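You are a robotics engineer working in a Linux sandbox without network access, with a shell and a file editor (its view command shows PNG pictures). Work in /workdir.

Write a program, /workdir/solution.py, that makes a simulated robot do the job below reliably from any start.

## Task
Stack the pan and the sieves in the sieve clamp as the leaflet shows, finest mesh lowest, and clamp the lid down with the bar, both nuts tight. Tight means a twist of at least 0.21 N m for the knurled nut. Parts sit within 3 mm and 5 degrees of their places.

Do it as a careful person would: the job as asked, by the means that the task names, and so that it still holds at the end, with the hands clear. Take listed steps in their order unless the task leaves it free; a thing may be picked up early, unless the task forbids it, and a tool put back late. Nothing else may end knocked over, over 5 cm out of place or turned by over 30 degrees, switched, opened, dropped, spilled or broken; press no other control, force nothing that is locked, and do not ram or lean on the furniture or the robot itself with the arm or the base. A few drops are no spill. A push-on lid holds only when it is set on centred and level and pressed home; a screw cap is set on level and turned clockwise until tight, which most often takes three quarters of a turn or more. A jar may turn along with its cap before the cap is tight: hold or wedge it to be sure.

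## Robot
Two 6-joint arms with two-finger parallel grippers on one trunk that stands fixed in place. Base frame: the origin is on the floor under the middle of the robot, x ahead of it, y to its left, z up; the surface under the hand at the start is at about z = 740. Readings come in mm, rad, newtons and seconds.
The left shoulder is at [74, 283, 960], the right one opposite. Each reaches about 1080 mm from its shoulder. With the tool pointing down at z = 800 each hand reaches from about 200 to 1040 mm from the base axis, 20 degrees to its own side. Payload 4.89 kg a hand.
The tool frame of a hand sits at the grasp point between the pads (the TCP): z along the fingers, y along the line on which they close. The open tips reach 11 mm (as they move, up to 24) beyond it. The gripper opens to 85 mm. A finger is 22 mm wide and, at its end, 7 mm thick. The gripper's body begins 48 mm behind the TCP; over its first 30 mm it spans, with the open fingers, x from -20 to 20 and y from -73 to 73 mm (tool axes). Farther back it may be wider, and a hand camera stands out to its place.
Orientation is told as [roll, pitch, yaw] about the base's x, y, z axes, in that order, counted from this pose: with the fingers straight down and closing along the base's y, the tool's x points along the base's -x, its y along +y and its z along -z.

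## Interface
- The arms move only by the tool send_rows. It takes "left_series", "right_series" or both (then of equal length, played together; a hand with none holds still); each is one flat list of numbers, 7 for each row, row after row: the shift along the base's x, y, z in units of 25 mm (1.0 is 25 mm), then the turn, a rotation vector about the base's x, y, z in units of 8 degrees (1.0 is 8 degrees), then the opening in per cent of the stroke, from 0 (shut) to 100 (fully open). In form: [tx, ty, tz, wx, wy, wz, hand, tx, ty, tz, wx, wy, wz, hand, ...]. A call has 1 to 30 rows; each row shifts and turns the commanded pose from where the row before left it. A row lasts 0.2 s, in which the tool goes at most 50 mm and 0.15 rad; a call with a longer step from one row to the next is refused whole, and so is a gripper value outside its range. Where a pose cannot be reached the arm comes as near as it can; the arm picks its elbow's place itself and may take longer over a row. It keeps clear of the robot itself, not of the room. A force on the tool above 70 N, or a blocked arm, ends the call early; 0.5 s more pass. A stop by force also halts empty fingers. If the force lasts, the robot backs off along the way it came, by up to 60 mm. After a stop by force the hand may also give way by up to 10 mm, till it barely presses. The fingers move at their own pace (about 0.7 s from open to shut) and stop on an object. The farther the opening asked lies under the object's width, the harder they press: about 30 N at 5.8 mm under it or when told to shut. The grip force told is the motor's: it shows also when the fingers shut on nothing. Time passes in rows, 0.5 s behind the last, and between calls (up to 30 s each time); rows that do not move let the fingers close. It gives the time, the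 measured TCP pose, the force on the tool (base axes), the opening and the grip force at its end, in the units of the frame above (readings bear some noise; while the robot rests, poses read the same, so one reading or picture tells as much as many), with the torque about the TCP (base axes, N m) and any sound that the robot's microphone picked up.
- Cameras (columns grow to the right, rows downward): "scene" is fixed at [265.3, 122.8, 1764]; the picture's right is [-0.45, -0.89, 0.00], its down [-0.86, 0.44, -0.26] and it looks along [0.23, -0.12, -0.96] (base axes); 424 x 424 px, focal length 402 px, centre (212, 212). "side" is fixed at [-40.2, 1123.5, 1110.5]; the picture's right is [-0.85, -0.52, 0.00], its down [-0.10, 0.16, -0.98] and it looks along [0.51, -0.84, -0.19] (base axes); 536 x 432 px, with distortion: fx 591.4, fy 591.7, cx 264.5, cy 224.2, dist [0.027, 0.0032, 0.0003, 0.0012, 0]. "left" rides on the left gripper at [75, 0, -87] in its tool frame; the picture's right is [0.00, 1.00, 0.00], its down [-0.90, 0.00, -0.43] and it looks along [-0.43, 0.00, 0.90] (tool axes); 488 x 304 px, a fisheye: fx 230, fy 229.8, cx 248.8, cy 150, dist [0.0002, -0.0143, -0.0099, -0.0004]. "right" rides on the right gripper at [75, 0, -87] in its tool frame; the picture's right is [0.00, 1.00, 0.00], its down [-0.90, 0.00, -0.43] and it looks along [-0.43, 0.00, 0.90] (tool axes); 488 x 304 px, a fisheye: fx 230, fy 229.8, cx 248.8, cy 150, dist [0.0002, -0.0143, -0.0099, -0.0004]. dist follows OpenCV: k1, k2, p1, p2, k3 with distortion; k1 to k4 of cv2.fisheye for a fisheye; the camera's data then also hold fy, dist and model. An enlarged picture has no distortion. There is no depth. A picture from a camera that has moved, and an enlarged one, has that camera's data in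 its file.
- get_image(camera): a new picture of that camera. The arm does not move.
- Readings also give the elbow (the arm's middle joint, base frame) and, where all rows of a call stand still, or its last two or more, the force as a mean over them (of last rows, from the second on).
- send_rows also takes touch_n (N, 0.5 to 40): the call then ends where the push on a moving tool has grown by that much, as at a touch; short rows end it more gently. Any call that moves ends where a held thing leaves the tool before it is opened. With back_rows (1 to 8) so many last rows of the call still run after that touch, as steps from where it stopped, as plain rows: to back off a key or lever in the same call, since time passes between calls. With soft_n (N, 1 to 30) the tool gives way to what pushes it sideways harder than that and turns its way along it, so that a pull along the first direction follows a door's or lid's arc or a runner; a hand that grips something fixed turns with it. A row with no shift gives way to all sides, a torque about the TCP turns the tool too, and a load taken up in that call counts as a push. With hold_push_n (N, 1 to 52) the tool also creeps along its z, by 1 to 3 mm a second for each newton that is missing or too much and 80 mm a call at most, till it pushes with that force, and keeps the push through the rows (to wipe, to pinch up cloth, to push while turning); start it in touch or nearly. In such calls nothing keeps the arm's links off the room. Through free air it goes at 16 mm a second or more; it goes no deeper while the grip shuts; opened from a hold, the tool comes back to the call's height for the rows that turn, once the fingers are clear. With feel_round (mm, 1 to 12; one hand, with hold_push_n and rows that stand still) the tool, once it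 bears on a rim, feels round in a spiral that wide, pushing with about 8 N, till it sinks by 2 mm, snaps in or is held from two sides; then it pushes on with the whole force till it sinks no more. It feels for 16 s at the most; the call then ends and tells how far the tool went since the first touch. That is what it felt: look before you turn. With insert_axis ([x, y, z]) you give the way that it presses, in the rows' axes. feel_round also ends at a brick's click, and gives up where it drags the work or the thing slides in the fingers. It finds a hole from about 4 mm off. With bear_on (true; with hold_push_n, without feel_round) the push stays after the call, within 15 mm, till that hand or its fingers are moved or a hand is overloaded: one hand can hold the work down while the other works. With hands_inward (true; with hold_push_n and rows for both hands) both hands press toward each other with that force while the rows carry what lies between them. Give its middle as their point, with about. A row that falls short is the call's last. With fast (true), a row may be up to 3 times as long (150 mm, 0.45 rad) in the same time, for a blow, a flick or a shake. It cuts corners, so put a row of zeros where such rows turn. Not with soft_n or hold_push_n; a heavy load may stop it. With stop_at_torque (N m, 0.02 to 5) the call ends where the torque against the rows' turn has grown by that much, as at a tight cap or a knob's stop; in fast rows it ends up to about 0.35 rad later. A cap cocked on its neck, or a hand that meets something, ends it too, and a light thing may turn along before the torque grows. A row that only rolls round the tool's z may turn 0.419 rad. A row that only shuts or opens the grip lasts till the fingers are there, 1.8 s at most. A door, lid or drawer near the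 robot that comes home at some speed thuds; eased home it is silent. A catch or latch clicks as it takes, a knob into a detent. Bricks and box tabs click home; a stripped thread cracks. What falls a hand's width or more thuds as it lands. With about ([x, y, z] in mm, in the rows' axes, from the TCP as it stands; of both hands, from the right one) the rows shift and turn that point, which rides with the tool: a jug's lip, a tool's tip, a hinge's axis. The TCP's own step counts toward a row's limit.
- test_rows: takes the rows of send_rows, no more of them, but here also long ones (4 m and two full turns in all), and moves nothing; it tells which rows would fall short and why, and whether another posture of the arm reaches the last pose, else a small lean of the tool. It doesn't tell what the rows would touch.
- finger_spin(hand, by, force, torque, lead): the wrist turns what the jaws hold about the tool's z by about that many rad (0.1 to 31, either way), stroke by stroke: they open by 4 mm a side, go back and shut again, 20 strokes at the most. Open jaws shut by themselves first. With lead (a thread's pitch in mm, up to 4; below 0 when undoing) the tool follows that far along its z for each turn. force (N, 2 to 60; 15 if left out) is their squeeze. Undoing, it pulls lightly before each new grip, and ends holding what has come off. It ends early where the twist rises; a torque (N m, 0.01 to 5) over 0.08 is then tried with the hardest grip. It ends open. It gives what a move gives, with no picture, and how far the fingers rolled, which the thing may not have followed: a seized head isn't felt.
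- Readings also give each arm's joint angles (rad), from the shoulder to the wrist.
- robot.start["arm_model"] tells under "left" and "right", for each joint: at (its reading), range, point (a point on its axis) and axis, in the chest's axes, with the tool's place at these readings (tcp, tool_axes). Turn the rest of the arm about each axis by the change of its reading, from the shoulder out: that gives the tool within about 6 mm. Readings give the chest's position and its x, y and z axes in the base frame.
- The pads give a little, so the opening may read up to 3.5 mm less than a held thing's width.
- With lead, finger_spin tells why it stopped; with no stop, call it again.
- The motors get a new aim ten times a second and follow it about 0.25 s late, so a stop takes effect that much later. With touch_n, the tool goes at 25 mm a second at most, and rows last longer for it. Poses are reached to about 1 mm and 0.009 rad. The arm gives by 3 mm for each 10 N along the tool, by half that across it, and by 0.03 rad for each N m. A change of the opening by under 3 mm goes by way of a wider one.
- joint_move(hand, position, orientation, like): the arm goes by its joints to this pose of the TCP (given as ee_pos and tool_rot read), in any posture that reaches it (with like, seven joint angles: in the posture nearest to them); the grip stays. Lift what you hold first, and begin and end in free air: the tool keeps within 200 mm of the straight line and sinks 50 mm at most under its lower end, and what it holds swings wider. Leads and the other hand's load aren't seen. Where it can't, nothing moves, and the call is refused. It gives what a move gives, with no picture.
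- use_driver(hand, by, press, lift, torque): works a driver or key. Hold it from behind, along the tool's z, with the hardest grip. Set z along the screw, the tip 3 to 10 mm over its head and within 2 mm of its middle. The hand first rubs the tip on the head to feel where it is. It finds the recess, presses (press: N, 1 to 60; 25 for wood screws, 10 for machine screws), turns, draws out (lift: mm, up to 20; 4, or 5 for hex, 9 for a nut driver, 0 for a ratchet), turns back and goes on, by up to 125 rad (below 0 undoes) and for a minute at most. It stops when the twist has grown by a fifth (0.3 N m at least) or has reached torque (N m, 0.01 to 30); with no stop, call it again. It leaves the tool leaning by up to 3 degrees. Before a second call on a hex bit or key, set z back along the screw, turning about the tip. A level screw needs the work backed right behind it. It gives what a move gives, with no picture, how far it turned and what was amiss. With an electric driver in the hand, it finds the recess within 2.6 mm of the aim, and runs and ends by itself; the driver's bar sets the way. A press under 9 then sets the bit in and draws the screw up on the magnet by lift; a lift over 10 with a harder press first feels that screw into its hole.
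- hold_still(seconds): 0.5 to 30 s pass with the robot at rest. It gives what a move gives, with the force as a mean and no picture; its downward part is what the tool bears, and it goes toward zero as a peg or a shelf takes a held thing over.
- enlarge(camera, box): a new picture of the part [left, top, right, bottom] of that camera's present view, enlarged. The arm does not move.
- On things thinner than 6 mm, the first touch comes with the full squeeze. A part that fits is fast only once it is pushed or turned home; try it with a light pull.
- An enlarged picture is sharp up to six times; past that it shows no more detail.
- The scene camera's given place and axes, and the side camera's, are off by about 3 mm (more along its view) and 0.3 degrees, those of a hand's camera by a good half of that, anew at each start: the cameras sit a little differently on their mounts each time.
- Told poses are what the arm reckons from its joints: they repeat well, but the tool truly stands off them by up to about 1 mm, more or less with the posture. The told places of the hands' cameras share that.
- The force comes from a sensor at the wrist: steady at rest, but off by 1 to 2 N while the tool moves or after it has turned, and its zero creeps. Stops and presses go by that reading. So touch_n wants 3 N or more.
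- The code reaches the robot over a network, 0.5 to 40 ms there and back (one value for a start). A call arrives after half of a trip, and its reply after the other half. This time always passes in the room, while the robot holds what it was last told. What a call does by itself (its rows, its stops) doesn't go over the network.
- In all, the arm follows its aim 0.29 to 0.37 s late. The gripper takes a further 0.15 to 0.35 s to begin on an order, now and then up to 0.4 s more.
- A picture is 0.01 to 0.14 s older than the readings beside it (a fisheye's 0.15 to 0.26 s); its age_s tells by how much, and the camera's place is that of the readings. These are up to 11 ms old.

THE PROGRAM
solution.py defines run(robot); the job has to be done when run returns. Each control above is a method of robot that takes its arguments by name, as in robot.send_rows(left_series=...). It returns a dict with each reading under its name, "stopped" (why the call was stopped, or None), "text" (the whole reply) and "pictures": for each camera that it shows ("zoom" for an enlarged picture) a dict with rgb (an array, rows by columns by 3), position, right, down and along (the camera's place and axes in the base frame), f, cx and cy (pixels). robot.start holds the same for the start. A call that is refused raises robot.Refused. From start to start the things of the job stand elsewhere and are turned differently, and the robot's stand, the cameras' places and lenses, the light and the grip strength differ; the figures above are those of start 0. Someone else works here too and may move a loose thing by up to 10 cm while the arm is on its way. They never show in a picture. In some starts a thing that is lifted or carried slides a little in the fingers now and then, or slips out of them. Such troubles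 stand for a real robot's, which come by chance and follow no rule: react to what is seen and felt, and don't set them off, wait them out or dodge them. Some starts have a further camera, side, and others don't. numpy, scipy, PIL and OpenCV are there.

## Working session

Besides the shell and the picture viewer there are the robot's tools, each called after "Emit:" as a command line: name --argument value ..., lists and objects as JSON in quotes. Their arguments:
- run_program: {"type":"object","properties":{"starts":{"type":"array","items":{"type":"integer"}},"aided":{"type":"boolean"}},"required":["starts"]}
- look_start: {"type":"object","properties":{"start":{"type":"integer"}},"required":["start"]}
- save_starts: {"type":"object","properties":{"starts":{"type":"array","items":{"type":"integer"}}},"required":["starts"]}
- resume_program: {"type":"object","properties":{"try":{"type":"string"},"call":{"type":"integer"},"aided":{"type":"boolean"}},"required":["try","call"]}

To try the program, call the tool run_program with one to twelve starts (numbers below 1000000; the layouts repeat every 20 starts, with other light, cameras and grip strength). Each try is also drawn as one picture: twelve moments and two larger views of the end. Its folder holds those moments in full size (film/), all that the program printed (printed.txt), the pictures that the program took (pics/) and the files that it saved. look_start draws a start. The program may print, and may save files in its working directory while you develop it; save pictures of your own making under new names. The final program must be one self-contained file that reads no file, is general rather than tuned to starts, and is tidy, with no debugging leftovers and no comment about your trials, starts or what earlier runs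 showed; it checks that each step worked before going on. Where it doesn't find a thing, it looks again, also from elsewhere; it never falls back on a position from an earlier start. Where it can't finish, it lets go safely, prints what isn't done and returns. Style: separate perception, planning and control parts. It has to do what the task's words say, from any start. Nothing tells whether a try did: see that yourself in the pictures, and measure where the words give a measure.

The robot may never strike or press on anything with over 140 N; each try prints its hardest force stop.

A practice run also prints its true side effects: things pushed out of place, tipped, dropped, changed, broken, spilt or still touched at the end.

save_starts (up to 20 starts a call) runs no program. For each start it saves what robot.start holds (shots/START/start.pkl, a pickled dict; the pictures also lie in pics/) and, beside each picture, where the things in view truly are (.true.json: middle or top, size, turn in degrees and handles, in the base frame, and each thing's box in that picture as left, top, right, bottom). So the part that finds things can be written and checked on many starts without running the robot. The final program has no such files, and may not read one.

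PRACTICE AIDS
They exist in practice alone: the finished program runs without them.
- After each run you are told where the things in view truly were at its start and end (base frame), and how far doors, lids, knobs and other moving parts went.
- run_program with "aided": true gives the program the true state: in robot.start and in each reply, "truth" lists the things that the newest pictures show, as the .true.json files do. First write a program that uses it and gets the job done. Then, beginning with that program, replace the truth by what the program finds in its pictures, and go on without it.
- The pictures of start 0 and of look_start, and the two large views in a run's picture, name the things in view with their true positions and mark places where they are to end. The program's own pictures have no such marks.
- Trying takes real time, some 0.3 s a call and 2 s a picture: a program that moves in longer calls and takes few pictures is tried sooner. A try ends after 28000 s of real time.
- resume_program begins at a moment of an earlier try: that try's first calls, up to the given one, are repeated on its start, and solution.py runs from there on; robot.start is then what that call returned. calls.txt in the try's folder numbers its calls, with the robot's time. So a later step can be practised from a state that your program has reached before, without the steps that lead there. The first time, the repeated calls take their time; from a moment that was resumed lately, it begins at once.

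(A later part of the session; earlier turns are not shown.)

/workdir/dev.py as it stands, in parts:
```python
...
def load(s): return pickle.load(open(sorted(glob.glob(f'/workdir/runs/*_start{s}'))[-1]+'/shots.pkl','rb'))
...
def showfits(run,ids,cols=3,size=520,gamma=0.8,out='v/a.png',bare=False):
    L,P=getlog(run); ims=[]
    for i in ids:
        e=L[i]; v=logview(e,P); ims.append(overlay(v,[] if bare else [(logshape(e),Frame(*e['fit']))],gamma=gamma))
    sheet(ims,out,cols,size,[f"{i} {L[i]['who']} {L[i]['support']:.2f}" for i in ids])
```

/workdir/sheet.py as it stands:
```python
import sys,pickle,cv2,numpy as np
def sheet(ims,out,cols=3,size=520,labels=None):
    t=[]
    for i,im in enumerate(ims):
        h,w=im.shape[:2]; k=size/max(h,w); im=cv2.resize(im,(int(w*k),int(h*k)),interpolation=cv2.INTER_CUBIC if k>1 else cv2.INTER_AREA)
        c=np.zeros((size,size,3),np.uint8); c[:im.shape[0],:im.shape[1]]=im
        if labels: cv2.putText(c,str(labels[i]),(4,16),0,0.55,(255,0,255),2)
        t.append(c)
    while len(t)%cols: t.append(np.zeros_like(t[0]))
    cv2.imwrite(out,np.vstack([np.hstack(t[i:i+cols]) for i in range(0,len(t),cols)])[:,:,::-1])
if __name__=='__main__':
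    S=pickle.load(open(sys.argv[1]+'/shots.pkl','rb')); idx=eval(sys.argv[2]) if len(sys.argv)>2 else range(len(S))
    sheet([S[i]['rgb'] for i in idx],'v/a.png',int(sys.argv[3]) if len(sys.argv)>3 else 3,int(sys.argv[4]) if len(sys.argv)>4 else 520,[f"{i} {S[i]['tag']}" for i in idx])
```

```bash
cd /workdir && cat src/60_hand.py ex/hooks.py dev.py ex/sum.py ex/edit.py build.sh; ls src; cat src/00* 2>/dev/null
```

```text
# ======================================================================================
# Control: one hand
# ======================================================================================

class Setback(Exception):
    """A step did not work; it may be tried again."""


class Hand:
    """Moves one arm and takes its camera's pictures."""
    SETTLING_ROWS = 3

    def __init__(self, robot, side):
        start = robot.start
        self.robot, self.side, self.reading = robot, side, start
        chest = Frame(np.array(start["chest position"]), np.array(start["chest axes"]).T)
        self.arm = Arm(start["arm_model"][side], chest)
        self.rest = Frame.upright(250, 500, 900, -np.pi / 2) if side == "left" else Frame.upright(250, -286, 900, np.pi / 2)
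        self.lens = View(start["pictures"][side])
        self.lens.camera = self.pose.inverse() @ self.lens.camera
        self.opening = FULL_OPENING
        self.load = None    # the name of the held part
        self.hold = None    # its frame in the hand

    @property
    def pose(self):
        angles = self.reading[self.side + "_tool_rot"]
        return Frame(np.array(self.reading[self.side + "_ee_pos"]), Rotation.from_euler("xyz", angles).as_matrix())

    @property
    def width(self):
        return self.reading[self.side + "_width"]

    @property
    def held(self):
        return self.pose @ self.hold

    @property
    def eye(self):
        return self.pose.to_world(self.lens.camera.p)

    def body(self):
        balls = gripper_balls(self.width)
        return np.vstack([balls, load_balls(KINDS[self.load], self.hold)]) if self.load else balls

    def send(self, steps, **options):
        """Run steps of [shift, turn] as rows. Returns why the robot stopped early, if it did."""
        grip = 100 * self.opening / FULL_OPENING
        rows = [[*(step[:3] / 25), *(step[3:] / (8 * DEG)), grip] for step in steps]
        for first in range(0, len(rows), 30):
            series = [float(value) for row in rows[first:first + 30] for value in row]
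            self.reading = self.robot.send_rows(**{self.side + "_series": series}, **options)
            if self.load and self.width < KINDS[self.load].width - 6:
                name, self.load = self.load, None
                raise Setback(f"the {name} left the fingers")
            if self.reading["stopped"]:
                return self.reading["stopped"]
        return None

    def go(self, *corners, stride=40.0):
        """Go through these poses in straight lines, and come to rest at the last."""
        steps = []
        for start, goal in zip((self.pose, *corners), corners):
            p, R = self.arm.sweep(start, goal, stride, 0.13)
            turns = Rotation.from_matrix(R[1:] @ R[:-1].transpose(0, 2, 1)).as_rotvec()
            steps += [*np.hstack([np.diff(p, axis=0), turns]), np.zeros(6)]
        stopped = self.send(steps + [np.zeros(6)] * self.SETTLING_ROWS)
        if stopped:
            raise Setback(f"the {self.side} arm was stopped: {stopped}")

    def travel(self, goal, obstacles):
        """Go to a pose by a way that keeps off the obstacles."""
        for _ in range(3):
            corners = Planner(self.arm, self.body(), obstacles).route(self.pose, goal)
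            if corners is None:
                raise Setback(f"the {self.side} arm has no free way")
            self.go(*corners)
            if self.is_at(goal):
                return
        raise Setback(f"the {self.side} arm fell short")

    def is_at(self, pose):
        error = pose.inverse() @ self.pose
        return np.linalg.norm(error.p) < 4 and Rotation.from_matrix(error.R).magnitude() < 0.03

    def feel(self, shift, force):
        """Move slowly by this shift. Returns whether a touch ended the move."""
        count = int(np.linalg.norm(shift) / 4) + 1
        return bool(self.send([np.append(shift / count, [0, 0, 0])] * count + [np.zeros(6)], touch_n=force))

    def press(self, force, shift=(0, 0, 0), **options):
        """Push along the fingers with this force, while sliding by the shift."""
        count = max(5, int(np.linalg.norm(shift) / 3))
        self.send([np.append(shift, [0, 0, 0]) / count] * count, hold_push_n=force, **options)

    def set_opening(self, opening):
        changed = opening != self.opening or abs(opening - self.width) > 2
        self.opening, self.load = opening, None
        if changed:
            self.send([np.zeros(6)])

    def picture(self, box):
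        reply = self.robot.enlarge(camera=self.side, box=[int(side) for side in box])
        return reply["pictures"]["zoom"]

    def look(self, points, radius, blockers=()):
        """An enlarged view of everything within this radius of the points."""
        around = np.reshape(points, (-1, 1, 3)) + radius * np.vstack([ring(1, 0, 12), UP, -UP])
        uv = self.lens.project(self.pose.to_local(around.reshape(-1, 3)))
        half = np.clip(np.ptp(uv, axis=0).max() / 2, 41, self.lens.size.min() / 2 - 1)
        middle = np.clip((uv.min(0) + uv.max(0)) / 2, half, self.lens.size - half)
        blockers = [*blockers, (gripper_shape(self.width), self.pose)]
        return View(self.picture([*(middle - half), *(middle + half)]), self.pose @ self.lens.camera, blockers)

    def calibrate(self):
        """Find how the camera sits on the hand from how the open fingers appear in its picture."""
        self.set_opening(FULL_OPENING)
        view = self.look(self.pose.raised(20).p, 55)
        view.blockers = []
        fit = fit_shape(OPEN_FINGERS, self.pose, [view], leeway(xy=4, z=6, tilt=0.006, yaw=0.006))
        if fit.good(0.7):
            self.lens.camera = fit.frame.inverse() @ view.camera
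        return fit.good(0.7)

    def spin(self, angle, torque=None):
        """Screw down what is between the fingers. Returns how far they rolled, and whether it is tight."""
        self.load, rolled = None, 0.0
        options = {"torque": torque} if torque else {}
        while angle - rolled > 0.3:
            self.reading = self.robot.finger_spin(hand=self.side, by=float(min(angle - rolled, 30)),
                                                  lead=THREAD_PITCH, **options)
            self.opening, stopped = self.width, self.reading["stopped"] or ""
            rolled += self.reading.get("fingers rolled", 0.0)
            if "twist" in stopped:
                return rolled, True
            if stopped or self.reading.get("fingers rolled", 0.0) < 0.05:
                raise Setback(f"the nut could not be turned: {stopped}")
        return rolled, False




# ---------------- dev hooks ----------------
import pickle as _pk, time as _tm, traceback as _tb, sys as _sys
np.set_printoptions(precision=1, suppress=True, linewidth=220)
_LOG=[]; _PICS=[]; _ST={}
_fit0=fit_shape; _init0=View.__init__
def _name(shape): return next((k for k,v in globals().items() if v is shape),'CLAMP+')
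def _init(self,picture,camera=None,blockers=()):
    _init0(self,picture,camera,blockers); self.idx=len(_PICS)
    _PICS.append({k:picture[k] for k in picture if k in('rgb','position','right','down','along','f','fy','cx','cy','model','dist')})
View.__init__=_init
def _pl(f): return (f.p.copy(),f.R.copy())
def fit_shape(shape,frame,views,spread,tries=2):
    t=_tm.time(); r=_fit0(shape,frame,views,spread,tries); who=_sys._getframe(1).f_code.co_name
    if who not in('find_things','<listcomp>'):
        who+='<'+_sys._getframe(2).f_code.co_name
        _LOG.append(dict(who=who,shape=_name(shape),stacked=list(_ST['job'].bench.stacked) if hasattr(_ST.get('job'),'bench') else [],frame=_pl(frame),spread=spread.copy(),fit=_pl(r.frame),support=r.support,count=r.count,
            views=[(v.idx,_pl(v.camera),[(_name(s),[dict(vars(x)) for x in s.solids],_pl(f)) for s,f in v.blockers]) for v in views]))
        print(f'  fit#{len(_LOG)-1} {who} {_name(shape)} p{r.frame.p} d{r.frame.p-frame.p} tilt {r.frame.tilt/DEG:.1f} yaw {r.frame.yaw/DEG:.1f} sup {r.support:.2f}/{r.count} {_tm.time()-t:.1f}s')
    return r
def _wrap(cls,n,after=None):
    f=getattr(cls,n)
    def g(self,*a,**k):
        if after is None: print(f'{n}',*[getattr(x,'side',x) for x in a if isinstance(x,(str,Hand))],'real %.0f'%(_tm.time()-_ST['t0']))
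        if cls is Job: _ST['job']=self
        r=f(self,*a,**k)
        if after: after(self,a,k,r)
        return r
    setattr(cls,n,g)
def _st(h):
    R=h.reading; return f"{h.side[0]} {h.pose.p} yaw {h.pose.yaw/DEG:.0f} tilt {h.pose.tilt/DEG:.1f} F{R[h.side+'_wrist_force']} w {h.width} t {R['time_s']} {(R['stopped'] or '')[:70]} {R.get('heard','')}"
for _n in ('survey','search_table','pick','set_aside','insert','install','tighten','back_off','drag'):
    if hasattr(Job,_n): _wrap(Job,_n)
_wrap(Job,'take_in',lambda s,a,k,r:print('  known',{n[:7]:f.p[:2].round().tolist() for n,f in s.bench.frames.items()},'missing',s.missing()))
_wrap(Job,'measure_hold',lambda s,a,k,r:print('  hold',a[0].hold.p,'tilt %.1f yaw %.1f'%(a[0].hold.tilt/DEG,a[0].hold.yaw/DEG)))
_wrap(Job,'find_nut',lambda s,a,k,r:print('  gap %.1f'%r[1]))
_wrap(Job,'sight_seat',lambda s,a,k,r:print('  offset',r))
_wrap(Hand,'go',lambda s,a,k,r:print('    go',len(a),_st(s),'err',np.round(s.pose.p-a[-1].p,1)))
_wrap(Hand,'feel',lambda s,a,k,r:print('    feel',_st(s)))
_wrap(Hand,'press',lambda s,a,k,r:print('    press',k,_st(s),''))
_wrap(Hand,'set_opening',lambda s,a,k,r:print('    open',a[0],_st(s)))
_wrap(Hand,'spin',lambda s,a,k,r:print('    spin',a,r,_st(s)))
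_work0=Job.work
def _probe(job):
    _work0(job)
    if not PROBE: return
    hand=next(h for h in job.hands if not h.is_at(h.rest))
    for name,tqs in ((NUTS[0],(0.25,0.4)),(NUTS[1],(0.25,0.4,0.6))):
        hold=grasp_holds(NUT_KIND,0.0)[0]; pl=best_placing(job.bench,hand.arm,name,hold)
        if not pl: continue
        pose=pl[1]; job.bring(hand,pose.raised(APPROACH-8)); nut,_=job.find_nut(hand,name)
        grasp=nut@(job.bench.seat(name).inverse()@pose); hand.go(grasp.raised(20),grasp); hand.set_opening(0)
        for tq in tqs:
            y0=hand.pose.yaw; st=hand.send([np.array([0,0,0,0,0,-0.03])]*20,stop_at_torque=tq)
            print('PROBE',name,tq,'turned %.1f'%(wrap(hand.pose.yaw-y0)/DEG),hand.reading[hand.side+'_torque'],hand.reading[hand.side+'_grasp_force'],st)
            hand.set_opening(42); hand.set_opening(0)
        hand.set_opening(42); hand.go(hand.pose.raised(APPROACH)); job.find_nut(hand,name)
PROBE=True
Job.work=_probe
_run0=run
def run(robot):
    _ST['t0']=_tm.time()
    try: _run0(robot)
    except Exception: print(_tb.format_exc())
    finally:
        _pk.dump((_LOG,_PICS),open('log.pkl','wb')); print('END real %.0f cpu %.0f'%(_tm.time()-_ST['t0'],_tm.process_time())); print('-'*2400)
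import glob,pickle,sys,time
src=''.join(open(f).read() for f in sorted(glob.glob('/workdir/src/*.py')))
open('/workdir/v/_all.py','w').write(src)
exec(compile(src,'/workdir/v/_all.py','exec'))
sys.path.insert(0,'/workdir')
from sheet import sheet
from truth import truth
np.set_printoptions(precision=2,suppress=True,linewidth=200)
def overlay(view,items,k=2,gamma=0.8):
    im=cv2.resize((255*(view.rgb/255.)**gamma).astype('u1'),None,fx=k,fy=k,interpolation=cv2.INTER_CUBIC)
    for shape,frame in items:
        P,n=view.edges(shape,frame)
        for u in view.project(P): cv2.circle(im,tuple(int(round(((c+.5)*k-.5)*4)) for c in u),5,(255,0,255),-1,cv2.LINE_AA,2)
    return im
def toolframe(read,h): return Frame(np.array(read[h+"_ee_pos"]),Rotation.from_euler("xyz",read[h+"_tool_rot"]).as_matrix())
def load(s): return pickle.load(open(sorted(glob.glob(f'/workdir/runs/*_start{s}'))[-1]+'/shots.pkl','rb'))
def getlog(run):
    run=sorted(glob.glob(f'/workdir/runs/{run}*'))[-1]
    L,P=pickle.load(open(run+'/log.pkl','rb')); return L,P
def logview(e,P,i=0):
    idx,cam,bl=e['views'][i]
    return View(P[idx],Frame(*cam),[(Shape([Solid(**d) for d in sol]),Frame(*f)) for n,sol,f in bl])
def logshape(e):
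    if e['shape']!='CLAMP+': return globals()[e['shape']]
    b=Bench(Frame.upright(0,0,0)); b.stacked=e['stacked']; return b.loaded_clamp()
def showfits(run,ids,cols=3,size=520,gamma=0.8,out='v/a.png',bare=False):
    L,P=getlog(run); ims=[]
    for i in ids:
        e=L[i]; v=logview(e,P); ims.append(overlay(v,[] if bare else [(logshape(e),Frame(*e['fit']))],gamma=gamma))
    sheet(ims,out,cols,size,[f"{i} {L[i]['who']} {L[i]['support']:.2f}" for i in ids])
import sys,glob,re,collections
for d in sorted(glob.glob(f'/workdir/runs/{sys.argv[1]}*')):
    T=open(d+'/printed.txt').read().split('\n'); print('=====',d.split('/')[-1])
    low=collections.defaultdict(list); out=[]
    for l in T:
        m=re.match(r'\s+fit#(\d+) (\S+) (\S+) .* sup ([\d.]+)/(\d+)',l)
        if m: low[m[2].replace('<g','').replace('refit<','')+':'+m[3]].append((float(m[4]),int(m[1]))); continue
        if re.match(r'(install|pick|insert|tighten|back_off|-----)|\s+(go|open|feel|hold|known|offset|press \{\})|^\.?$',l): continue
        out.append(l[:95].strip() if not l.startswith('    spin') else ' '.join(l.split()[:5]))
    o=[]
    for l in out:
        l=re.sub(r' real \d+$','',l)
        l=l.replace('np.float64','').replace('is not where it was looked for','NOTTHERE').replace('first nut','n1').replace('second nut','n2')
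        if l.startswith('PROBE'): continue
        l=re.sub(r'(\d\.\d\d)\d+',r'\1',l)
        o.append(l)
    print(' | '.join(o)[:int(sys.argv[2]) if len(sys.argv)>2 else 1500])
    print('  low:',' '.join(f"{k} {min(v)[0]}#{min(v)[1]}" for k,v in low.items() if min(v)[0]<0.85))
def sub(path, pairs):
    s=open(path).read()
    for a,b in pairs:
        assert s.count(a)==1,(path,a,s.count(a))
        s=s.replace(a,b)
    open(path,'w').write(s)
def cut(path,start,end,new):
    s=open(path).read(); i=s.index(start); j=s.index(end,i) if end else len(s)
    open(path,'w').write(s[:i]+new+s[j:])
#!/bin/bash
# build.sh [dev]
cd /workdir; cat src/*.py > solution.py; [ "$1" = dev ] && cat ex/hooks.py >> solution.py; python3 -m py_compile solution.py && wc -l solution.py
10_geometry.py
20_shapes.py
30_fit.py
40_survey.py
50_planning.py
60_hand.py
70_job.py
```

```bash
cd /workdir && python3 ex/sum.py 017 1200; grep -h PROBE runs/017*/printed.txt | cut -c1-200 | head -50
```

```text
===== 017_start121
survey | bar: the bar sits askew | spin ((35.18),) (35.18, False) r | gap -0.6 | set_aside right | spin ((35.18),) (35.18, False) r | gap -1.0 | gap 0.1 | spin (25, 0.32) (4.20, True) | gap -0.8 | gap -0.1 | spin (25, 0.32) (2.63, True) | gap -0.4 | gap -0.9 | spin (25, 0.32) (7.94, True) | gap -1.7 | gap -0.3 | gap -0.5 | gap -0.8 | gap -0.9 | Done. | END real 2095 cpu 56
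  low: check_clamp:CLAMP+ 0.77#46 sight_seat:SIEVE 0.83#57 inspect:LID 0.81#59 measure_hold:LID 0.83#61
===== 017_start122
survey | set_aside left | set_aside left | drag bar | spin ((35.18),) (35.18, False) r | gap -0.7 | spin ((35.18),) (35.18, False) r | gap -1.7 | gap -0.4 | spin (25, 0.32) (3.56, True) | gap -1.3 | gap -0.3 | spin (25, 0.32) (1.72, True) | gap -0.5 | gap -1.1 | spin (25, 0.32) (0.27, True) | gap -0.9 | gap -0.7 | gap -0.6 | gap -0.9 | gap -1.0 | Done. | END real 1983 cpu 59
  low: check_clamp:CLAMP+ 0.75#68 sight_seat:CLAMP 0.84#9
===== 017_start125
survey | blue sieve: the left arm has no free way | blue sieve: the blue sieve NOTTHERE | survey | green sieve: the left arm has no free way | bar: the bar sits askew | spin ((35.18),) (35.18, False) r | gap -1.4 | spin ((35.18),) (35.18, False) r | gap -3.1 | gap -0.9 | spin (25, 0.32) (3.77, True) | gap -2.1 | gap -1.0 | spin (25, 0.32) (2.98, True) | gap -1.2 | gap -2.0 | spin (25, 0.32) (12.39, True) | gap -2.7 | gap -1.1 | gap -1.2 | gap -2.2 | gap -2.2 | Done. | END real 2134 cpu 68
  low: hover:SIEVE 0.12#20 check_clamp:CLAMP+ 0.76#89 check_clamp<insert:ROD_TIP 0.58#98 sight_seat:CLAMP 0.82#9 inspect:LID 0.83#62
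===== 017_start126
survey | bar: the bar sits askew | drag bar | bar: there is no room for the fingers round the bar | bar: the bar NOTTHERE | survey | search_table bar | bar: the bar NOTTHERE | survey | search_table clamp | bar: the bar NOTTHERE | survey | search_table clamp | bar: the bar NOTTHERE | survey | search_table clamp | bar: the bar NOTTHERE | survey | search_table clamp | bar: the bar NOTTHERE | gave up on the bar | Not done: the bar is not in the clamp; the n1 is not in the clamp; the n2 is not | END real 1059 cpu 215
  low: sight_seat:CLAMP 0.83#9 inspect:BAR 0.12#81 hover:BAR 0.59#77
===== 017_start127
survey | pan: the pan NOTTHERE | survey | drag bar | spin ((35.18),) (35.18, False) r | gap -0.6 | spin ((35.18),) (35.18, False) r | gap -1.0 | gap -0.4 | spin (25, 0.32) (3.66, True) | gap -0.5 | gap 0.3 | spin (25, 0.32) (1.65, True) | gap -2.0 | gap -0.1 | spin (25, 0.32) (0.0, True) | gap -0.6 | gap -0.3 | gap 0.1 | gap -0.8 | gap -0.9 | Done. | END real 1844 cpu 71
  low: hover:SIEVE 0.07#4 check_clamp<insert:ROD_TIP 0.84#83 sight_seat:SIEVE 0.83#20
===== 017_start128
survey | green sieve: the green sieve NOTTHERE | survey | spin ((35.18),) (35.18, False) r | gap -1.6 | spin ((35.18),) (35.18, False) r | gap -0.5 | gap -1.2 | spin (25, 0.32) (3.75, True) | gap -1.7 | gap -0.4 | spin (25, 0.32) (1.72, True) | gap -1.7 | gap -1.4 | spin (25, 0.32) (3.54, True) | gap -1.6 | gap -0.6 | gap -1.1 | gap -1.6 | gap -1.9 | Done. | END real 1890 cpu 68
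  low: find_leaflet<survey:LEAFLET 0.78#2 hover:SIEVE 0.28#28 check_clamp:CLAMP+ 0.59#81 check_clamp<insert:ROD_TIP 0.0#82 sight_seat:CLAMP 0.83#9 sight_seat:SIEVE 0.8#36 inspect:LID 0.84#62
===== 017_start129
survey | spin ((35.18),) (35.18, False) l | gap -1.0 | spin ((35.18),) (35.18, False) r | gap -0.8 | gap 0.2 | spin (25, 0.32) (3.54, True) | gap -0.1 | gap -0.2 | spin (25, 0.32) (2.04, True) | gap 0.0 | gap -0.0 | spin (25, 0.32) (0.0, True) | gap -0.8 | gap 0.2 | gap -0.6 | gap -0.2 | gap -0.7 | Done. | END real 1828 cpu 54
  low: check_clamp:CLAMP+ 0.75#86
===== 017_start130
survey | bar: the fingers met something on the way to the bar | drag bar | set_aside right | spin ((35.18),) (35.18, False) l | gap -1.6 | spin ((35.18),) (35.18, False) l | gap 0.1 | gap 0.6 | spin (25, 0.32) (3.59, True) | gap -0.5 | gap 0.6 | spin (25, 0.32) (1.36, True) | gap -1.6 | gap -0.1 | spin (25, 0.32) (0.0, True) | gap -0.3 | gap 0.0 | gap -0.2 | gap -0.4 | gap -1.0 | Done. | END real 2032 cpu 59
  low: check_clamp:CLAMP+ 0.83#6 check_clamp<insert:ROD_TIP 0.84#39 sight_seat:CLAMP 0.8#9
===== 017_start131
survey | pan: the pan NOTTHERE | survey | bar: the bar sits askew | spin ((35.18),) (35.18, False) r | gap -0.6 | n2: the fingers met something on the way to the n2 | spin ((35.18),) (35.18, False) r | gap -2.1 | gap -1.1 | spin (25, 0.32) (3.57, True) | gap -1.6 | gap -0.7 | spin (25, 0.32) (1.72, True) | gap -1.4 | gap -2.3 | spin (25, 0.32) (0.12, True) | gap -1.2 | gap -1.1 | gap -0.8 | gap -2.1 | gap -0.9 | Done. | END real 1888 cpu 68
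  low: hover:SIEVE 0.11#4 check_clamp:CLAMP+ 0.71#89 sight_seat:CLAMP 0.78#12 sight_seat:SIEVE 0.79#20 measure_hold:BAR 0.83#72
===== 017_start132
survey | bar: the bar sits askew | press {'feel_round': 2.5} l [ 693.4 -165.6  951.6] yaw 2 tilt 0.9 F[0.6, 8.0, 5.0] w 30.0 t | bar: the bar sits askew | bar: the left arm has no free way | bar: the left arm has no free way | bar: the left arm has no free way | bar: the left arm has no free way | bar: the left arm has no free way | bar: the left arm has no free way | gave up on the bar | left: the left arm has no free way | left: the left arm has no free way | left: the left arm has no free way | left: the left arm has no free way | left: the left arm has no free way | left: the left arm has no free way | left: the left arm has no free way | left: the left arm has no free way | gave up on the left | Not done: the bar is not in the clamp; the n1 is not in the clamp; the n2 is not | END real 818 cpu 43
  low: check_clamp:CLAMP+ 0.75#78
===== 017_start133
survey | purple sieve: the purple sieve NOTTHERE | survey | spin ((35.18),) (35.18, False) r | gap -1.6 | spin ((35.18),) (35.18, False) r | gap -8.5 | gap -6.0 | spin (25, 0.32) (24.99, False) | gap -6.7 | n2: the n2 is not tight on the bar | gap -6.1 | spin (25, 0.32) (24.99, False) | gap -6.7 | n2: the n2 is not tight on the bar | gap -6.0 | spin (25, 0.32) (24.99, False) | gap -6.4 | n2: the n2 is not tight on the bar | gap -6.6 | spin (25, 0.32) (24.99, False) | gap -7.1 | n2: the n2 is not tight on the bar | gap -6.6 | spin (25, 0.32) (24.99, False) | gap -6.2 | n2: the n2 is not tight on the bar | gap -6.2 | spin (25, 0.32) (24.99, False) | gap -6.6 | n2: the n2 is not tight on the bar | gap -6.1 | spin (25, 0.32) (24.99, False) | gap -6.4 | n2: the n2 is not tight on the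 bar | gap -6.2 | spin (25, 0.32) (24.99, False) | gap -6.2 | n2: the n2 is not tight on the bar | gave up on the n2 | Not done: the n1 is not tight; the n2 is not tight | END real 3814 cpu 70
  low: hover:SIEVE 0.26#12 check_clamp:CLAMP+ 0.84#57 sight_seat:CLAMP 0.83#9
===== 017_start135
survey | spin ((35.18),) (35.18, False) r | gap -1.5 | spin ((35.18),) (35.18, False) r | gap -1.6 | gap 1.5 | spin (25, 0.32) (3.77, True) | gap -0.0 | gap 0.6 | spin (25, 0.32) (1.41, True) | gap -1.4 | gap -0.3 | spin (25, 0.32) (0.34, True) | gap 0.0 | gap 0.0 | gap 0.1 | gap -0.1 | gap -0.3 | Done. | END real 1901 cpu 50
  low: check_clamp:CLAMP+ 0.82#78 check_clamp<insert:ROD_TIP 0.84#39 inspect:BAR 0.81#67
PROBE first nut 0.25 turned -15.3 [-0.17, 0.22, -0.19] 21.9 stopped in row 11 (right hand): the torque grew by the amount asked; the commanded pose is now the measured one
PROBE first nut 0.4 turned -14.9 [-0.15, -0.01, -0.12] 21.9 stopped in row 11 (right hand): the torque grew by the amount asked; the commanded pose is now the measured one
PROBE second nut 0.25 turned -8.3 [0.06, 0.14, -0.21] 21.8 stopped in row 7 (right hand): the torque grew by the amount asked; the commanded pose is now the measured one
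PROBE second nut 0.4 turned -34.0 [-0.37, 0.7, 0.32] 21.3 None
PROBE second nut 0.6 turned -33.9 [-0.22, 0.4, 0.25] 21.1 None
PROBE first nut 0.25 turned -0.9 [0.02, -0.03, -0.28] 30.4 stopped in row 3 (right hand): the torque grew by the amount asked; the commanded pose is now the measured one
PROBE first nut 0.4 turned -19.5 [-0.01, -0.06, -0.32] 29.3 stopped in row 14 (right hand): the torque grew by the amount asked; the commanded pose is now the measured one
PROBE second nut 0.25 turned -0.9 [-0.06, 0.01, -0.23] 29.5 stopped in row 3 (right hand): the torque grew by the amount asked; the commanded pose is now the measured one
PROBE second nut 0.4 turned -18.6 [0.31, -0.09, -0.13] 30.1 stopped in row 12 (right hand): the torque grew by the amount asked; the commanded pose is now the measured one
PROBE second nut 0.6 turned -33.4 [-0.03, -0.12, 0.52] 29.6 None
PROBE first nut 0.25 turned -1.2 [-0.1, 0.0, -0.21] 23.0 stopped in row 3 (right hand): the torque grew by the amount asked; the commanded pose is now the measured one
PROBE first nut 0.4 turned -34.1 [0.16, 0.2, 0.25] 23.0 None
PROBE second nut 0.25 turned -0.4 [0.04, 0.14, -0.07] 22.4 stopped in row 3 (right hand): the torque grew by the amount asked; the commanded pose is now the measured one
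PROBE second nut 0.4 turned -33.9 [0.16, 0.13, 0.29] 22.6 None
PROBE second nut 0.6 turned -34.2 [0.09, 0.11, 0.23] 23.1 None
PROBE first nut 0.25 turned -2.3 [0.13, 0.1, -0.25] 33.8 stopped in row 4 (right hand): the torque grew by the amount asked; the commanded pose is now the measured one
PROBE first nut 0.4 turned -12.2 [0.01, 0.01, -0.2] 34.4 stopped in row 8 (right hand): the torque grew by the amount asked; the commanded pose is now the measured one
PROBE second nut 0.25 turned -1.0 [0.03, -0.04, -0.31] 33.2 stopped in row 3 (right hand): the torque grew by the amount asked; the commanded pose is now the measured one
PROBE second nut 0.4 turned -1.5 [0.04, 0.09, -0.26] 34.1 stopped in row 3 (right hand): the torque grew by the amount asked; the commanded pose is now the measured one
PROBE second nut 0.6 turned -32.9 [-0.09, 0.23, 0.04] 34.3 stopped in row 20 (right hand): the torque grew by the amount asked; the commanded pose is now the measured one
PROBE first nut 0.25 turned -0.9 [0.04, 0.03, -0.09] 35.2 stopped in row 3 (right hand): the torque grew by the amount asked; the commanded pose is now the measured one
PROBE first nut 0.4 turned -9.4 [-0.09, 0.0, -0.09] 34.8 stopped in row 7 (right hand): the torque grew by the amount asked; the commanded pose is now the measured one
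PROBE second nut 0.25 turned -0.4 [-0.02, 0.02, -0.12] 35.1 stopped in row 2 (right hand): the torque grew by the amount asked; the commanded pose is now the measured one
PROBE second nut 0.4 turned -0.5 [0.05, 0.0, -0.11] 34.5 stopped in row 3 (right hand): the torque grew by the amount asked; the commanded pose is now the measured one
PROBE second nut 0.6 turned -34.3 [-0.52, -0.02, 0.28] 34.7 None
PROBE first nut 0.25 turned -1.6 [0.14, 0.15, -0.25] 40.5 stopped in row 3 (right hand): the torque grew by the amount asked; the commanded pose is now the measured one
PROBE first nut 0.4 turned -20.0 [0.04, -0.05, -0.12] 41.3 stopped in row 13 (right hand): the torque grew by the amount asked; the commanded pose is now the measured one
PROBE second nut 0.25 turned -4.5 [0.26, 0.02, -0.14] 40.7 stopped in row 4 (right hand): the torque grew by the amount asked; the commanded pose is now the measured one
PROBE second nut 0.4 turned -2.6 [0.01, -0.14, -0.2] 41.4 stopped in row 3 (right hand): the torque grew by the amount asked; the commanded pose is now the measured one
PROBE second nut 0.6 turned -3.1 [0.1, -0.1, -0.02] 40.7 stopped in row 4 (right hand): the torque grew by the amount asked; the commanded pose is now the measured one
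PROBE first nut 0.25 turned -1.0 [-0.11, -0.04, -0.09] 31.8 stopped in row 3 (left hand): the torque grew by the amount asked; the commanded pose is now the measured one
PROBE first nut 0.4 turned -34.1 [-0.08, -0.01, 0.23] 31.3 None
PROBE second nut 0.25 turned -1.3 [0.04, -0.05, -0.32] 32.3 stopped in row 3 (left hand): the torque grew by the amount asked; the commanded pose is now the measured one
PROBE second nut 0.4 turned -1.4 [0.06, -0.04, -0.23] 32.2 stopped in row 3 (left hand): the torque grew by the amount asked; the commanded pose is now the measured one
PROBE second nut 0.6 turned -33.8 [-0.02, -0.14, 0.46] 32.1 None
PROBE first nut 0.25 turned -1.1 [0.01, -0.04, -0.28] 33.6 stopped in row 3 (right hand): the torque grew by the amount asked; the commanded pose is now the measured one
PROBE first nut 0.4 turned -7.9 [0.04, -0.04, -0.27] 33.8 stopped in row 7 (right hand): the torque grew by the amount asked; the commanded pose is now the measured one
PROBE second nut 0.25 turned -7.1 [-0.04, -0.07, -0.32] 34.2 stopped in row 6 (right hand): the torque grew by the amount asked; the commanded pose is now the measured one
PROBE second nut 0.4 turned -2.1 [-0.04, 0.07, -0.23] 33.9 stopped in row 3 (right hand): the torque grew by the amount asked; the commanded pose is now the measured one
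PROBE second nut 0.6 turned -33.7 [-0.07, 0.04, 0.49] 33.7 None
PROBE first nut 0.25 turned -30.2 [-0.1, -0.04, -0.27] 24.7 stopped in row 19 (right hand): the torque grew by the amount asked; the commanded pose is now the measured one
PROBE first nut 0.4 turned -17.6 [-0.07, -0.05, -0.19] 24.6 stopped in row 13 (right hand): the torque grew by the amount asked; the commanded pose is now the measured one
PROBE second nut 0.25 turned -23.1 [0.01, 0.04, -0.22] 25.0 stopped in row 15 (right hand): the torque grew by the amount asked; the commanded pose is now the measured one
PROBE second nut 0.4 turned -2.1 [0.04, -0.05, -0.14] 24.7 stopped in row 3 (right hand): the torque grew by the amount asked; the commanded pose is now the measured one
PROBE second nut 0.6 turned -33.9 [-0.16, -0.11, 0.29] 24.7 None
```

```bash
cd /workdir && ls runs/017_start135 runs/017_start135/pics | head -30; cat truth.py; ls shots/0/pics; python3 -c "
import json;d=json.load(open('shots/0/pics/000_scene.true.json'));
for t in (d if isinstance(d,list) else d.get('things',d)): print(t)" | cut -c1-260; tail -30 runs/017_start135/calls.txt | cut -c1-200
```

```text
runs/017_start135:
calls.txt
film
film.png
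log.pkl
pics
printed.txt
solution.py

runs/017_start135/pics:
000_left.json
000_left.png
000_right.json
000_right.png
000_scene.json
000_scene.png
000_side.json
000_side.png
001_zoom.json
001_zoom.png
002_zoom.json
002_zoom.png
007_scene.json
007_scene.png
008_zoom.json
008_zoom.png
009_zoom.json
009_zoom.png
010_zoom.json
010_zoom.png
import json,glob,pickle
def truth(s):
    out={}
    for f in sorted(glob.glob(f'shots/{s}/pics/*.true.json')):
        for t in json.load(open(f))['things']:
            n=t['name']
            if n=='knurled nut':
                n='nut1' if ('nut1' not in out or out['nut1']['centre']==t['centre']) else 'nut2'
            out.setdefault(n,t)
    return out
if __name__=='__main__':
  for s in range(20):
    T=truth(s); d=pickle.load(open(f'shots/{s}/start.pkl','rb'))
    print(s,' | '.join(f"{n.replace('sieve','').replace('clamp','c').strip()[:6]} {int(t['centre'][0])},{int(t['centre'][1])},{int(t['centre'][2])}"+(f" y{t['yaw']:.0f}" if 'clamp' in n or 'tray' in n else '')+(f" T{t['tilt']}" if t['tilt'] else '') for n,t in T.items()))
    print('    L',d['left_ee_pos'],d['left_tool_rot'],'R',d['right_ee_pos'],d['right_tool_rot'],'chest',d['chest position'],d['chest axes'][0],list(d['pictures']))
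000_left.json
000_left.png
000_left.true.json
000_right.json
000_right.png
000_right.true.json
000_scene.json
000_scene.png
000_scene.true.json
000_side.json
000_side.png
000_side.true.json
{'name': 'sieve clamp', 'centre': [544.0, 64.0, 843.0], 'size': [170.0, 116.0, 206.0], 'yaw': 77.0, 'tilt': 0, 'foot_top_z': [740.0, 946.0], 'box': [148, 180, 222, 242]}
{'name': 'sieve pan', 'centre': [646.0, -146.0, 758.0], 'size': [76.0, 76.0, 28.0], 'yaw': 95.0, 'tilt': 0, 'foot_top_z': [744.0, 772.0], 'box': [224, 130, 253, 160]}
{'name': 'purple sieve', 'centre': [763.0, 249.0, 758.0], 'size': [76.0, 76.0, 28.0], 'yaw': -92.0, 'tilt': 0, 'foot_top_z': [744.0, 772.0], 'box': [70, 156, 102, 186]}
{'name': 'blue sieve', 'centre': [530.0, 230.0, 758.0], 'size': [76.0, 76.0, 28.0], 'yaw': -149.0, 'tilt': 1, 'foot_top_z': [744.0, 773.0], 'box': [112, 229, 144, 260]}
{'name': 'green sieve', 'centre': [769.0, -183.0, 758.0], 'size': [76.0, 76.0, 28.0], 'yaw': -9.0, 'tilt': 0, 'foot_top_z': [744.0, 772.0], 'box': [215, 89, 238, 116]}
{'name': 'yellow sieve', 'centre': [655.0, 253.0, 758.0], 'size': [76.0, 76.0, 28.0], 'yaw': -92.0, 'tilt': 0, 'foot_top_z': [744.0, 772.0], 'box': [84, 191, 116, 222]}
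{'name': 'orange sieve', 'centre': [535.0, 387.0, 758.0], 'size': [76.0, 76.0, 28.0], 'yaw': -6.0, 'tilt': 1, 'foot_top_z': [744.0, 773.0], 'box': [52, 256, 86, 287]}
{'name': 'red sieve', 'centre': [703.0, 80.0, 754.0], 'size': [76.0, 76.0, 28.0], 'yaw': 107.0, 'tilt': 0, 'foot_top_z': [740.0, 768.0], 'box': [139, 148, 168, 178]}
{'name': 'sieve lid', 'centre': [660.0, 381.0, 761.0], 'size': [76.0, 76.0, 34.0], 'yaw': 111.0, 'tilt': 0, 'foot_top_z': [744.0, 778.0], 'box': [42, 213, 66, 242]}
{'name': 'clamp bar', 'centre': [455.0, -200.0, 753.0], 'size': [152.0, 30.0, 12.0], 'yaw': -171.0, 'tilt': 5, 'foot_top_z': [740.0, 766.0], 'box': [268, 170, 313, 224]}
{'name': 'knurled nut', 'centre': [622.0, -241.0, 752.0], 'size': [30.0, 30.0, 17.0], 'yaw': -103.0, 'tilt': 0, 'foot_top_z': [744.0, 761.0], 'box': [267, 132, 278, 144]}
{'name': 'knurled nut', 'centre': [624.0, -302.0, 752.0], 'size': [30.0, 30.0, 17.0], 'yaw': -47.0, 'tilt': 0, 'foot_top_z': [744.0, 761.0]}
{'name': 'sieve tray', 'centre': [657.0, 309.0, 745.0], 'size': [245.0, 330.0, 11.0], 'yaw': -92.0, 'tilt': 0, 'foot_top_z': [740.0, 751.0], 'box': [18, 147, 148, 294]}
{'name': 'sieve clamp tray', 'centre': [663.0, -210.0, 746.0], 'size': [245.0, 330.0, 13.0], 'yaw': -84.0, 'tilt': 0, 'foot_top_z': [740.0, 753.0], 'box': [188, 79, 326, 202]}
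259 824.2 s send_rows
260 824.2 s enlarge
261 826.5 s send_rows
262 828.0 s send_rows
263 833.9 s send_rows
264 835.1 s send_rows
265 836.4 s send_rows
266 840.2 s send_rows
267 841.5 s send_rows
268 843.6 s send_rows
269 844.7 s send_rows
270 846.5 s send_rows
271 846.5 s enlarge
272 850.5 s send_rows
273 850.5 s enlarge
274 852.7 s send_rows
275 854.9 s send_rows
276 858.8 s send_rows
277 860.1 s send_rows
278 862.0 s send_rows
279 863.2 s send_rows
280 864.5 s send_rows
281 866.4 s send_rows
282 871.5 s send_rows
283 872.8 s send_rows
284 874.0 s send_rows
285 875.3 s send_rows
286 877.2 s send_rows
287 877.2 s enlarge
288 883.5 s send_rows
```

```bash
cd /workdir && grep -n -A3 "check_seated.*BAR" runs/017*/printed.txt | grep -E "check_seated" | cut -c1-200; grep -n "find_nut" runs/017_start133/printed.txt | cut -c1-200 | head -8
```

```text
runs/017_start121/printed.txt:272:  fit#74 check_seated<install BAR p[ 536.  -152.5  931.1] d[-0.7  0.2 -1.9] tilt 4.9 yaw 149.5 sup 0.91/222 0.2s
runs/017_start121/printed.txt:304:  fit#82 check_seated<install BAR p[ 536.8 -152.4  931.6] d[ 0.3  0.2 -1.4] tilt 0.8 yaw 149.4 sup 0.88/182 0.2s
runs/017_start122/printed.txt:319:  fit#81 check_seated<install BAR p[ 776.  -102.4  931.9] d[ 0.3  0.2 -1.1] tilt 0.1 yaw 108.2 sup 0.89/182 0.2s
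runs/017_start125/printed.txt:299:  fit#77 check_seated<install BAR p[781.1 -70.1 931.9] d[-0.7  0.9 -1.1] tilt 5.9 yaw 170.9 sup 0.91/232 0.3s
runs/017_start125/printed.txt:331:  fit#85 check_seated<install BAR p[782.1 -70.7 931.8] d[ 0.4  0.3 -1.2] tilt 0.7 yaw 170.9 sup 0.91/182 0.2s
runs/017_start126/printed.txt:273:  fit#74 check_seated<install BAR p[689.4  61.2 933.9] d[-0.6  0.2  0.9] tilt 6.0 yaw 90.0 sup 0.87/232 0.2s
runs/017_start127/printed.txt:297:  fit#78 check_seated<install BAR p[662.  -90.8 932. ] d[-0.2 -0.4 -1. ] tilt 0.5 yaw 9.0 sup 0.88/182 0.4s
runs/017_start128/printed.txt:286:  fit#77 check_seated<install BAR p[599.4 -47.  931.2] d[ 0.5 -0.5 -1.8] tilt 1.1 yaw 39.9 sup 0.93/182 0.2s
runs/017_start129/printed.txt:273:  fit#74 check_seated<install BAR p[531.7  51.9 932.4] d[-0.3  0.  -0.6] tilt 0.5 yaw 55.9 sup 0.95/182 0.3s
runs/017_start130/printed.txt:297:  fit#77 check_seated<install BAR p[774.5  -4.5 931.7] d[ 0.4  0.5 -1.3] tilt 1.0 yaw 72.0 sup 0.93/182 0.2s
runs/017_start131/printed.txt:289:  fit#77 check_seated<install BAR p[702.9 -17.3 931.9] d[-0.1  0.4 -1.1] tilt 5.6 yaw 157.7 sup 0.89/232 0.2s
runs/017_start131/printed.txt:321:  fit#85 check_seated<install BAR p[702.5 -17.  931.4] d[-0.5  0.1 -1.6] tilt 0.2 yaw 157.8 sup 0.87/182 0.6s
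runs/017_start132/printed.txt:272:  fit#74 check_seated<install BAR p[ 692.9 -165.   931.6] d[-0.4 -0.3 -1.4] tilt 5.8 yaw 3.3 sup 0.93/232 0.1s
runs/017_start132/printed.txt:305:  fit#82 check_seated<install BAR p[ 692.  -164.9  931.9] d[-1.4 -0.7 -1.1] tilt 4.4 yaw 2.0 sup 0.94/232 0.3s
runs/017_start133/printed.txt:287:  fit#77 check_seated<install BAR p[558.4 -55.  932.2] d[-0.   0.4 -0.8] tilt 0.2 yaw 121.3 sup 0.91/182 0.1s
runs/017_start135/printed.txt:270:  fit#74 check_seated<install BAR p[ 775.9 -137.2  932.7] d[ 0.3 -0.4 -0.3] tilt 0.9 yaw 72.8 sup 0.92/182 0.2s
316:  fit#85 find_nut<g NUT p[526.1  -3.5 948.4] d[-0.1 -1.3 -5.2] tilt 0.0 yaw 121.2 sup 1.00/125 0.3s
346:  fit#93 find_nut<g NUT p[ 590.  -108.2  941.5] d[ -0.8  -0.7 -12.2] tilt 0.0 yaw 121.8 sup 0.94/125 0.2s
351:  fit#94 find_nut<g NUT p[ 591.  -107.4  944. ] d[ 0.2  0.1 -9.7] tilt 0.0 yaw 121.8 sup 0.94/125 0.2s
357:  fit#95 find_nut<g NUT p[ 590.9 -108.3  943.3] d[  0.2  -0.8 -10.4] tilt 0.0 yaw 121.8 sup 0.94/124 0.2s
365:  fit#96 find_nut<g NUT p[ 590.6 -108.5  943.9] d[-0.1 -1.  -9.7] tilt 0.0 yaw 121.8 sup 0.94/125 0.2s
371:  fit#97 find_nut<g NUT p[ 591.6 -107.8  943.3] d[  0.8  -0.3 -10.3] tilt 0.0 yaw 121.8 sup 0.94/125 0.2s
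379:  fit#98 find_nut<g NUT p[ 591.5 -107.9  944. ] d[ 0.8 -0.4 -9.6] tilt 0.0 yaw 121.8 sup 0.95/125 0.2s
385:  fit#99 find_nut<g NUT p[ 591.7 -107.4  943.6] d[  0.9   0.1 -10.1] tilt 0.0 yaw 121.8 sup 0.93/125 0.3s
```

```bash
cd /workdir && sed -n 318,372p runs/017_start133/printed.txt | cut -c1-190; python3 -c "
exec(open('dev.py').read())
showfits('017_start133',[85,93,94,95,96,92])"
```

```text
install second nut real 1141
pick second nut real 1141
    go 3 r [ 556.1 -374.9  859.7] yaw -10 tilt 0.2 F[-0.4, -0.1, -1.9] w 44.4 t 586.8   err [-0.4  0.   0.7]
    open 85.0 r [ 556.1 -374.9  859.7] yaw -10 tilt 0.2 F[-0.2, -0.1, -2.0] w 85.2 t 588.9  
  fit#86 refit<inspect NUT p[ 630.1 -410.7  755.3] d[  4.7 -23.2  -3.7] tilt 1.8 yaw -0.3 sup 0.95/127 0.2s
    open 42 r [ 556.1 -374.9  859.7] yaw -10 tilt 0.2 F[0.0, -0.5, -2.6] w 42.4 t 591.2  
    go 3 r [ 630.4 -411.2  815.1] yaw -10 tilt 0.2 F[0.1, 0.0, -1.6] w 42.4 t 594.0   err [ 0.3 -0.5 -0.4]
  fit#87 refit<hover NUT p[ 630.4 -410.8  754.9] d[ 0.3 -0.1 -0.4] tilt 0.8 yaw -0.3 sup 0.94/125 0.3s
    go 1 r [ 630.5 -410.3  805.3] yaw -10 tilt 0.6 F[-0.5, 0.3, -1.5] w 42.4 t 595.9   err [0.1 0.5 0.2]
    feel r [ 630.6 -411.5  769.8] yaw -10 tilt 0.6 F[0.1, 0.1, 0.3] w 42.4 t 598.5  
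    open 0 r [ 630.5 -411.5  769.9] yaw -10 tilt 0.6 F[-0.5, 0.3, 0.3] w 30.0 t 600.4  
    go 1 r [ 630.6 -411.1  815.2] yaw -10 tilt 0.6 F[0.0, -0.1, -1.5] w 30.0 t 602.6   err [0.1 0.4 0.3]
  fit#88 measure_hold<g NUT p[  0.1  -0.  -15.5] d[ 0.1 -0.  -0.3] tilt 0.6 yaw 10.0 sup 0.92/91 0.2s
  hold [  0.1  -0.  -15.5] tilt 0.0 yaw 10.0
insert right real 1160
    go 3 r [ 589.4 -108.6 1013.9] yaw 21 tilt 0.4 F[0.5, -0.1, -0.4] w 30.0 t 607.1   err [-0.9 -0.3  0.4]
  fit#89 refit<check_clamp CLAMP+ p[558.9 -54.6 758. ] d[0.6 0.7 0. ] tilt 0.0 yaw 121.8 sup 0.92/228 0.3s
  fit#90 check_clamp<insert ROD_TIP p[ 590.7 -107.5  946. ] d[-0.9 -0.3  0. ] tilt 0.0 yaw 121.8 sup 0.98/85 0.1s
    go 1 r [ 591.3 -107.3 1011.3] yaw 22 tilt 0.1 F[-0.1, 0.1, 0.4] w 30.0 t 609.1   err [ 0.6  0.2 -0.5]
  fit#91 measure_hold<g NUT p[  0.2  -0.  -15.7] d[ 0.1 -0.  -0.2] tilt 0.7 yaw 10.0 sup 0.92/91 0.2s
  hold [  0.2  -0.  -15.7] tilt 0.0 yaw 10.0
  fit#92 sight_seat<g ROD_TIP p[ 591.  -107.6  946. ] d[ 0.2 -0.1  0. ] tilt 0.0 yaw 121.8 sup 0.98/85 0.2s
  offset [ 0.2 -0.1  0. ]
    go 2 r [ 591.  -108.5  982.6] yaw 22 tilt 0.1 F[0.2, -0.6, 0.4] w 30.0 t 611.8   err [ 0.2 -0.9  0.6]
    feel r [ 590.6 -108.7  971.5] yaw 22 tilt 0.1 F[-0.1, 0.8, -0.6] w 30.0 t 613.2  
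    press {} r [ 591.1 -107.8  958.9] yaw 22 tilt 0.0 F[0.2, 0.4, 2.1] w 30.0 t 614.8   
    spin (np.float64(35.18583772020574),) (35.184999999999995, False) r [ 591.1 -107.4  959.9] yaw -133 tilt 0.6 F[1.0, -0.2, -3.3] w 45.2 t 761.1  
    go 1 r [ 591.2 -108.1 1004.1] yaw -133 tilt 0.6 F[0.5, -0.1, -3.4] w 45.2 t 763.1   err [ 0.1 -0.3 -0.8]
  fit#93 find_nut<g NUT p[ 590.  -108.2  941.5] d[ -0.8  -0.7 -12.2] tilt 0.0 yaw 121.8 sup 0.94/125 0.2s
  gap -8.5
tighten second nut real 1573
    open 42 r [ 590.9 -108.2 1005.2] yaw -133 tilt 0.6 F[0.5, -0.3, -4.0] w 42.0 t 764.8  
    go 3 r [ 591.1 -108.1 1004.6] yaw 32 tilt 0.3 F[-0.2, 0.4, 0.5] w 42.4 t 772.2   err [ 0.4 -0.6  0.1]
  fit#94 find_nut<g NUT p[ 591.  -107.4  944. ] d[ 0.2  0.1 -9.7] tilt 0.0 yaw 121.8 sup 0.94/125 0.2s
  gap -6.0
    go 1 r [ 591.1 -106.9  974.5] yaw 32 tilt 0.2 F[-0.7, 0.3, 0.7] w 42.0 t 774.1   err [0.1 0.5 0.3]
    feel r [ 591.1 -107.4  954.8] yaw 32 tilt 0.2 F[0.0, -0.8, 2.4] w 42.4 t 776.1  
    spin (25, 0.32) (24.993000000000002, False) r [ 590.5 -108.   956.7] yaw 39 tilt 0.5 F[0.3, 0.0, 0.5] w 44.4 t 881.2  
    go 1 r [ 590.6 -108.1 1001.3] yaw 39 tilt 0.5 F[-0.3, -0.1, -0.3] w 44.4 t 883.4   err [ 0.3 -0.5 -0.4]
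  fit#95 find_nut<g NUT p[ 590.9 -108.3  943.3] d[  0.2  -0.8 -10.4] tilt 0.0 yaw 121.8 sup 0.94/124 0.2s
  gap -6.7
second nut: the second nut is not tight on the bar
back_off real 1905
    go 1 r [ 590.3 -108.2 1026.2] yaw 39 tilt 0.5 F[-0.2, -0.3, 0.2] w 44.4 t 885.6   err [-0.3 -0.1 -0.1]
tighten second nut real 1906
    open 42 r [ 590.3 -108.2 1026.3] yaw 39 tilt 0.5 F[0.0, -0.1, -0.2] w 42.4 t 887.1  
    go 3 r [ 591.1 -107.2 1004.5] yaw 32 tilt 0.1 F[0.5, -0.5, -0.7] w 42.4 t 889.8   err [0.4 0.3 0. ]
  fit#96 find_nut<g NUT p[ 590.6 -108.5  943.9] d[-0.1 -1.  -9.7] tilt 0.0 yaw 121.8 sup 0.94/125 0.2s
  gap -6.1
    go 1 r [ 590.2 -108.6  974.3] yaw 32 tilt 0.3 F[-0.2, -0.2, 0.3] w 42.4 t 891.6   err [-0.4 -0.1  0.2]
    feel r [ 591.  -108.3  954.7] yaw 32 tilt 0.4 F[1.2, -0.1, 1.7] w 42.4 t 893.6  
    spin (25, 0.32) (24.993000000000002, False) r [ 590.6 -108.1  956.6] yaw 39 tilt 0.1 F[0.3, 0.3, -0.7] w 44.4 t 999.6  
    go 1 r [ 590.6 -108.3 1001.4] yaw 39 tilt 0.1 F[0.0, -0.3, 0.0] w 44.4 t 1001.8   err [ 0.1 -0.1 -0.2]
  fit#97 find_nut<g NUT p[ 591.6 -107.8  943.3] d[  0.8  -0.3 -10.3] tilt 0.0 yaw 121.8 sup 0.94/125 0.2s
  gap -6.7
```

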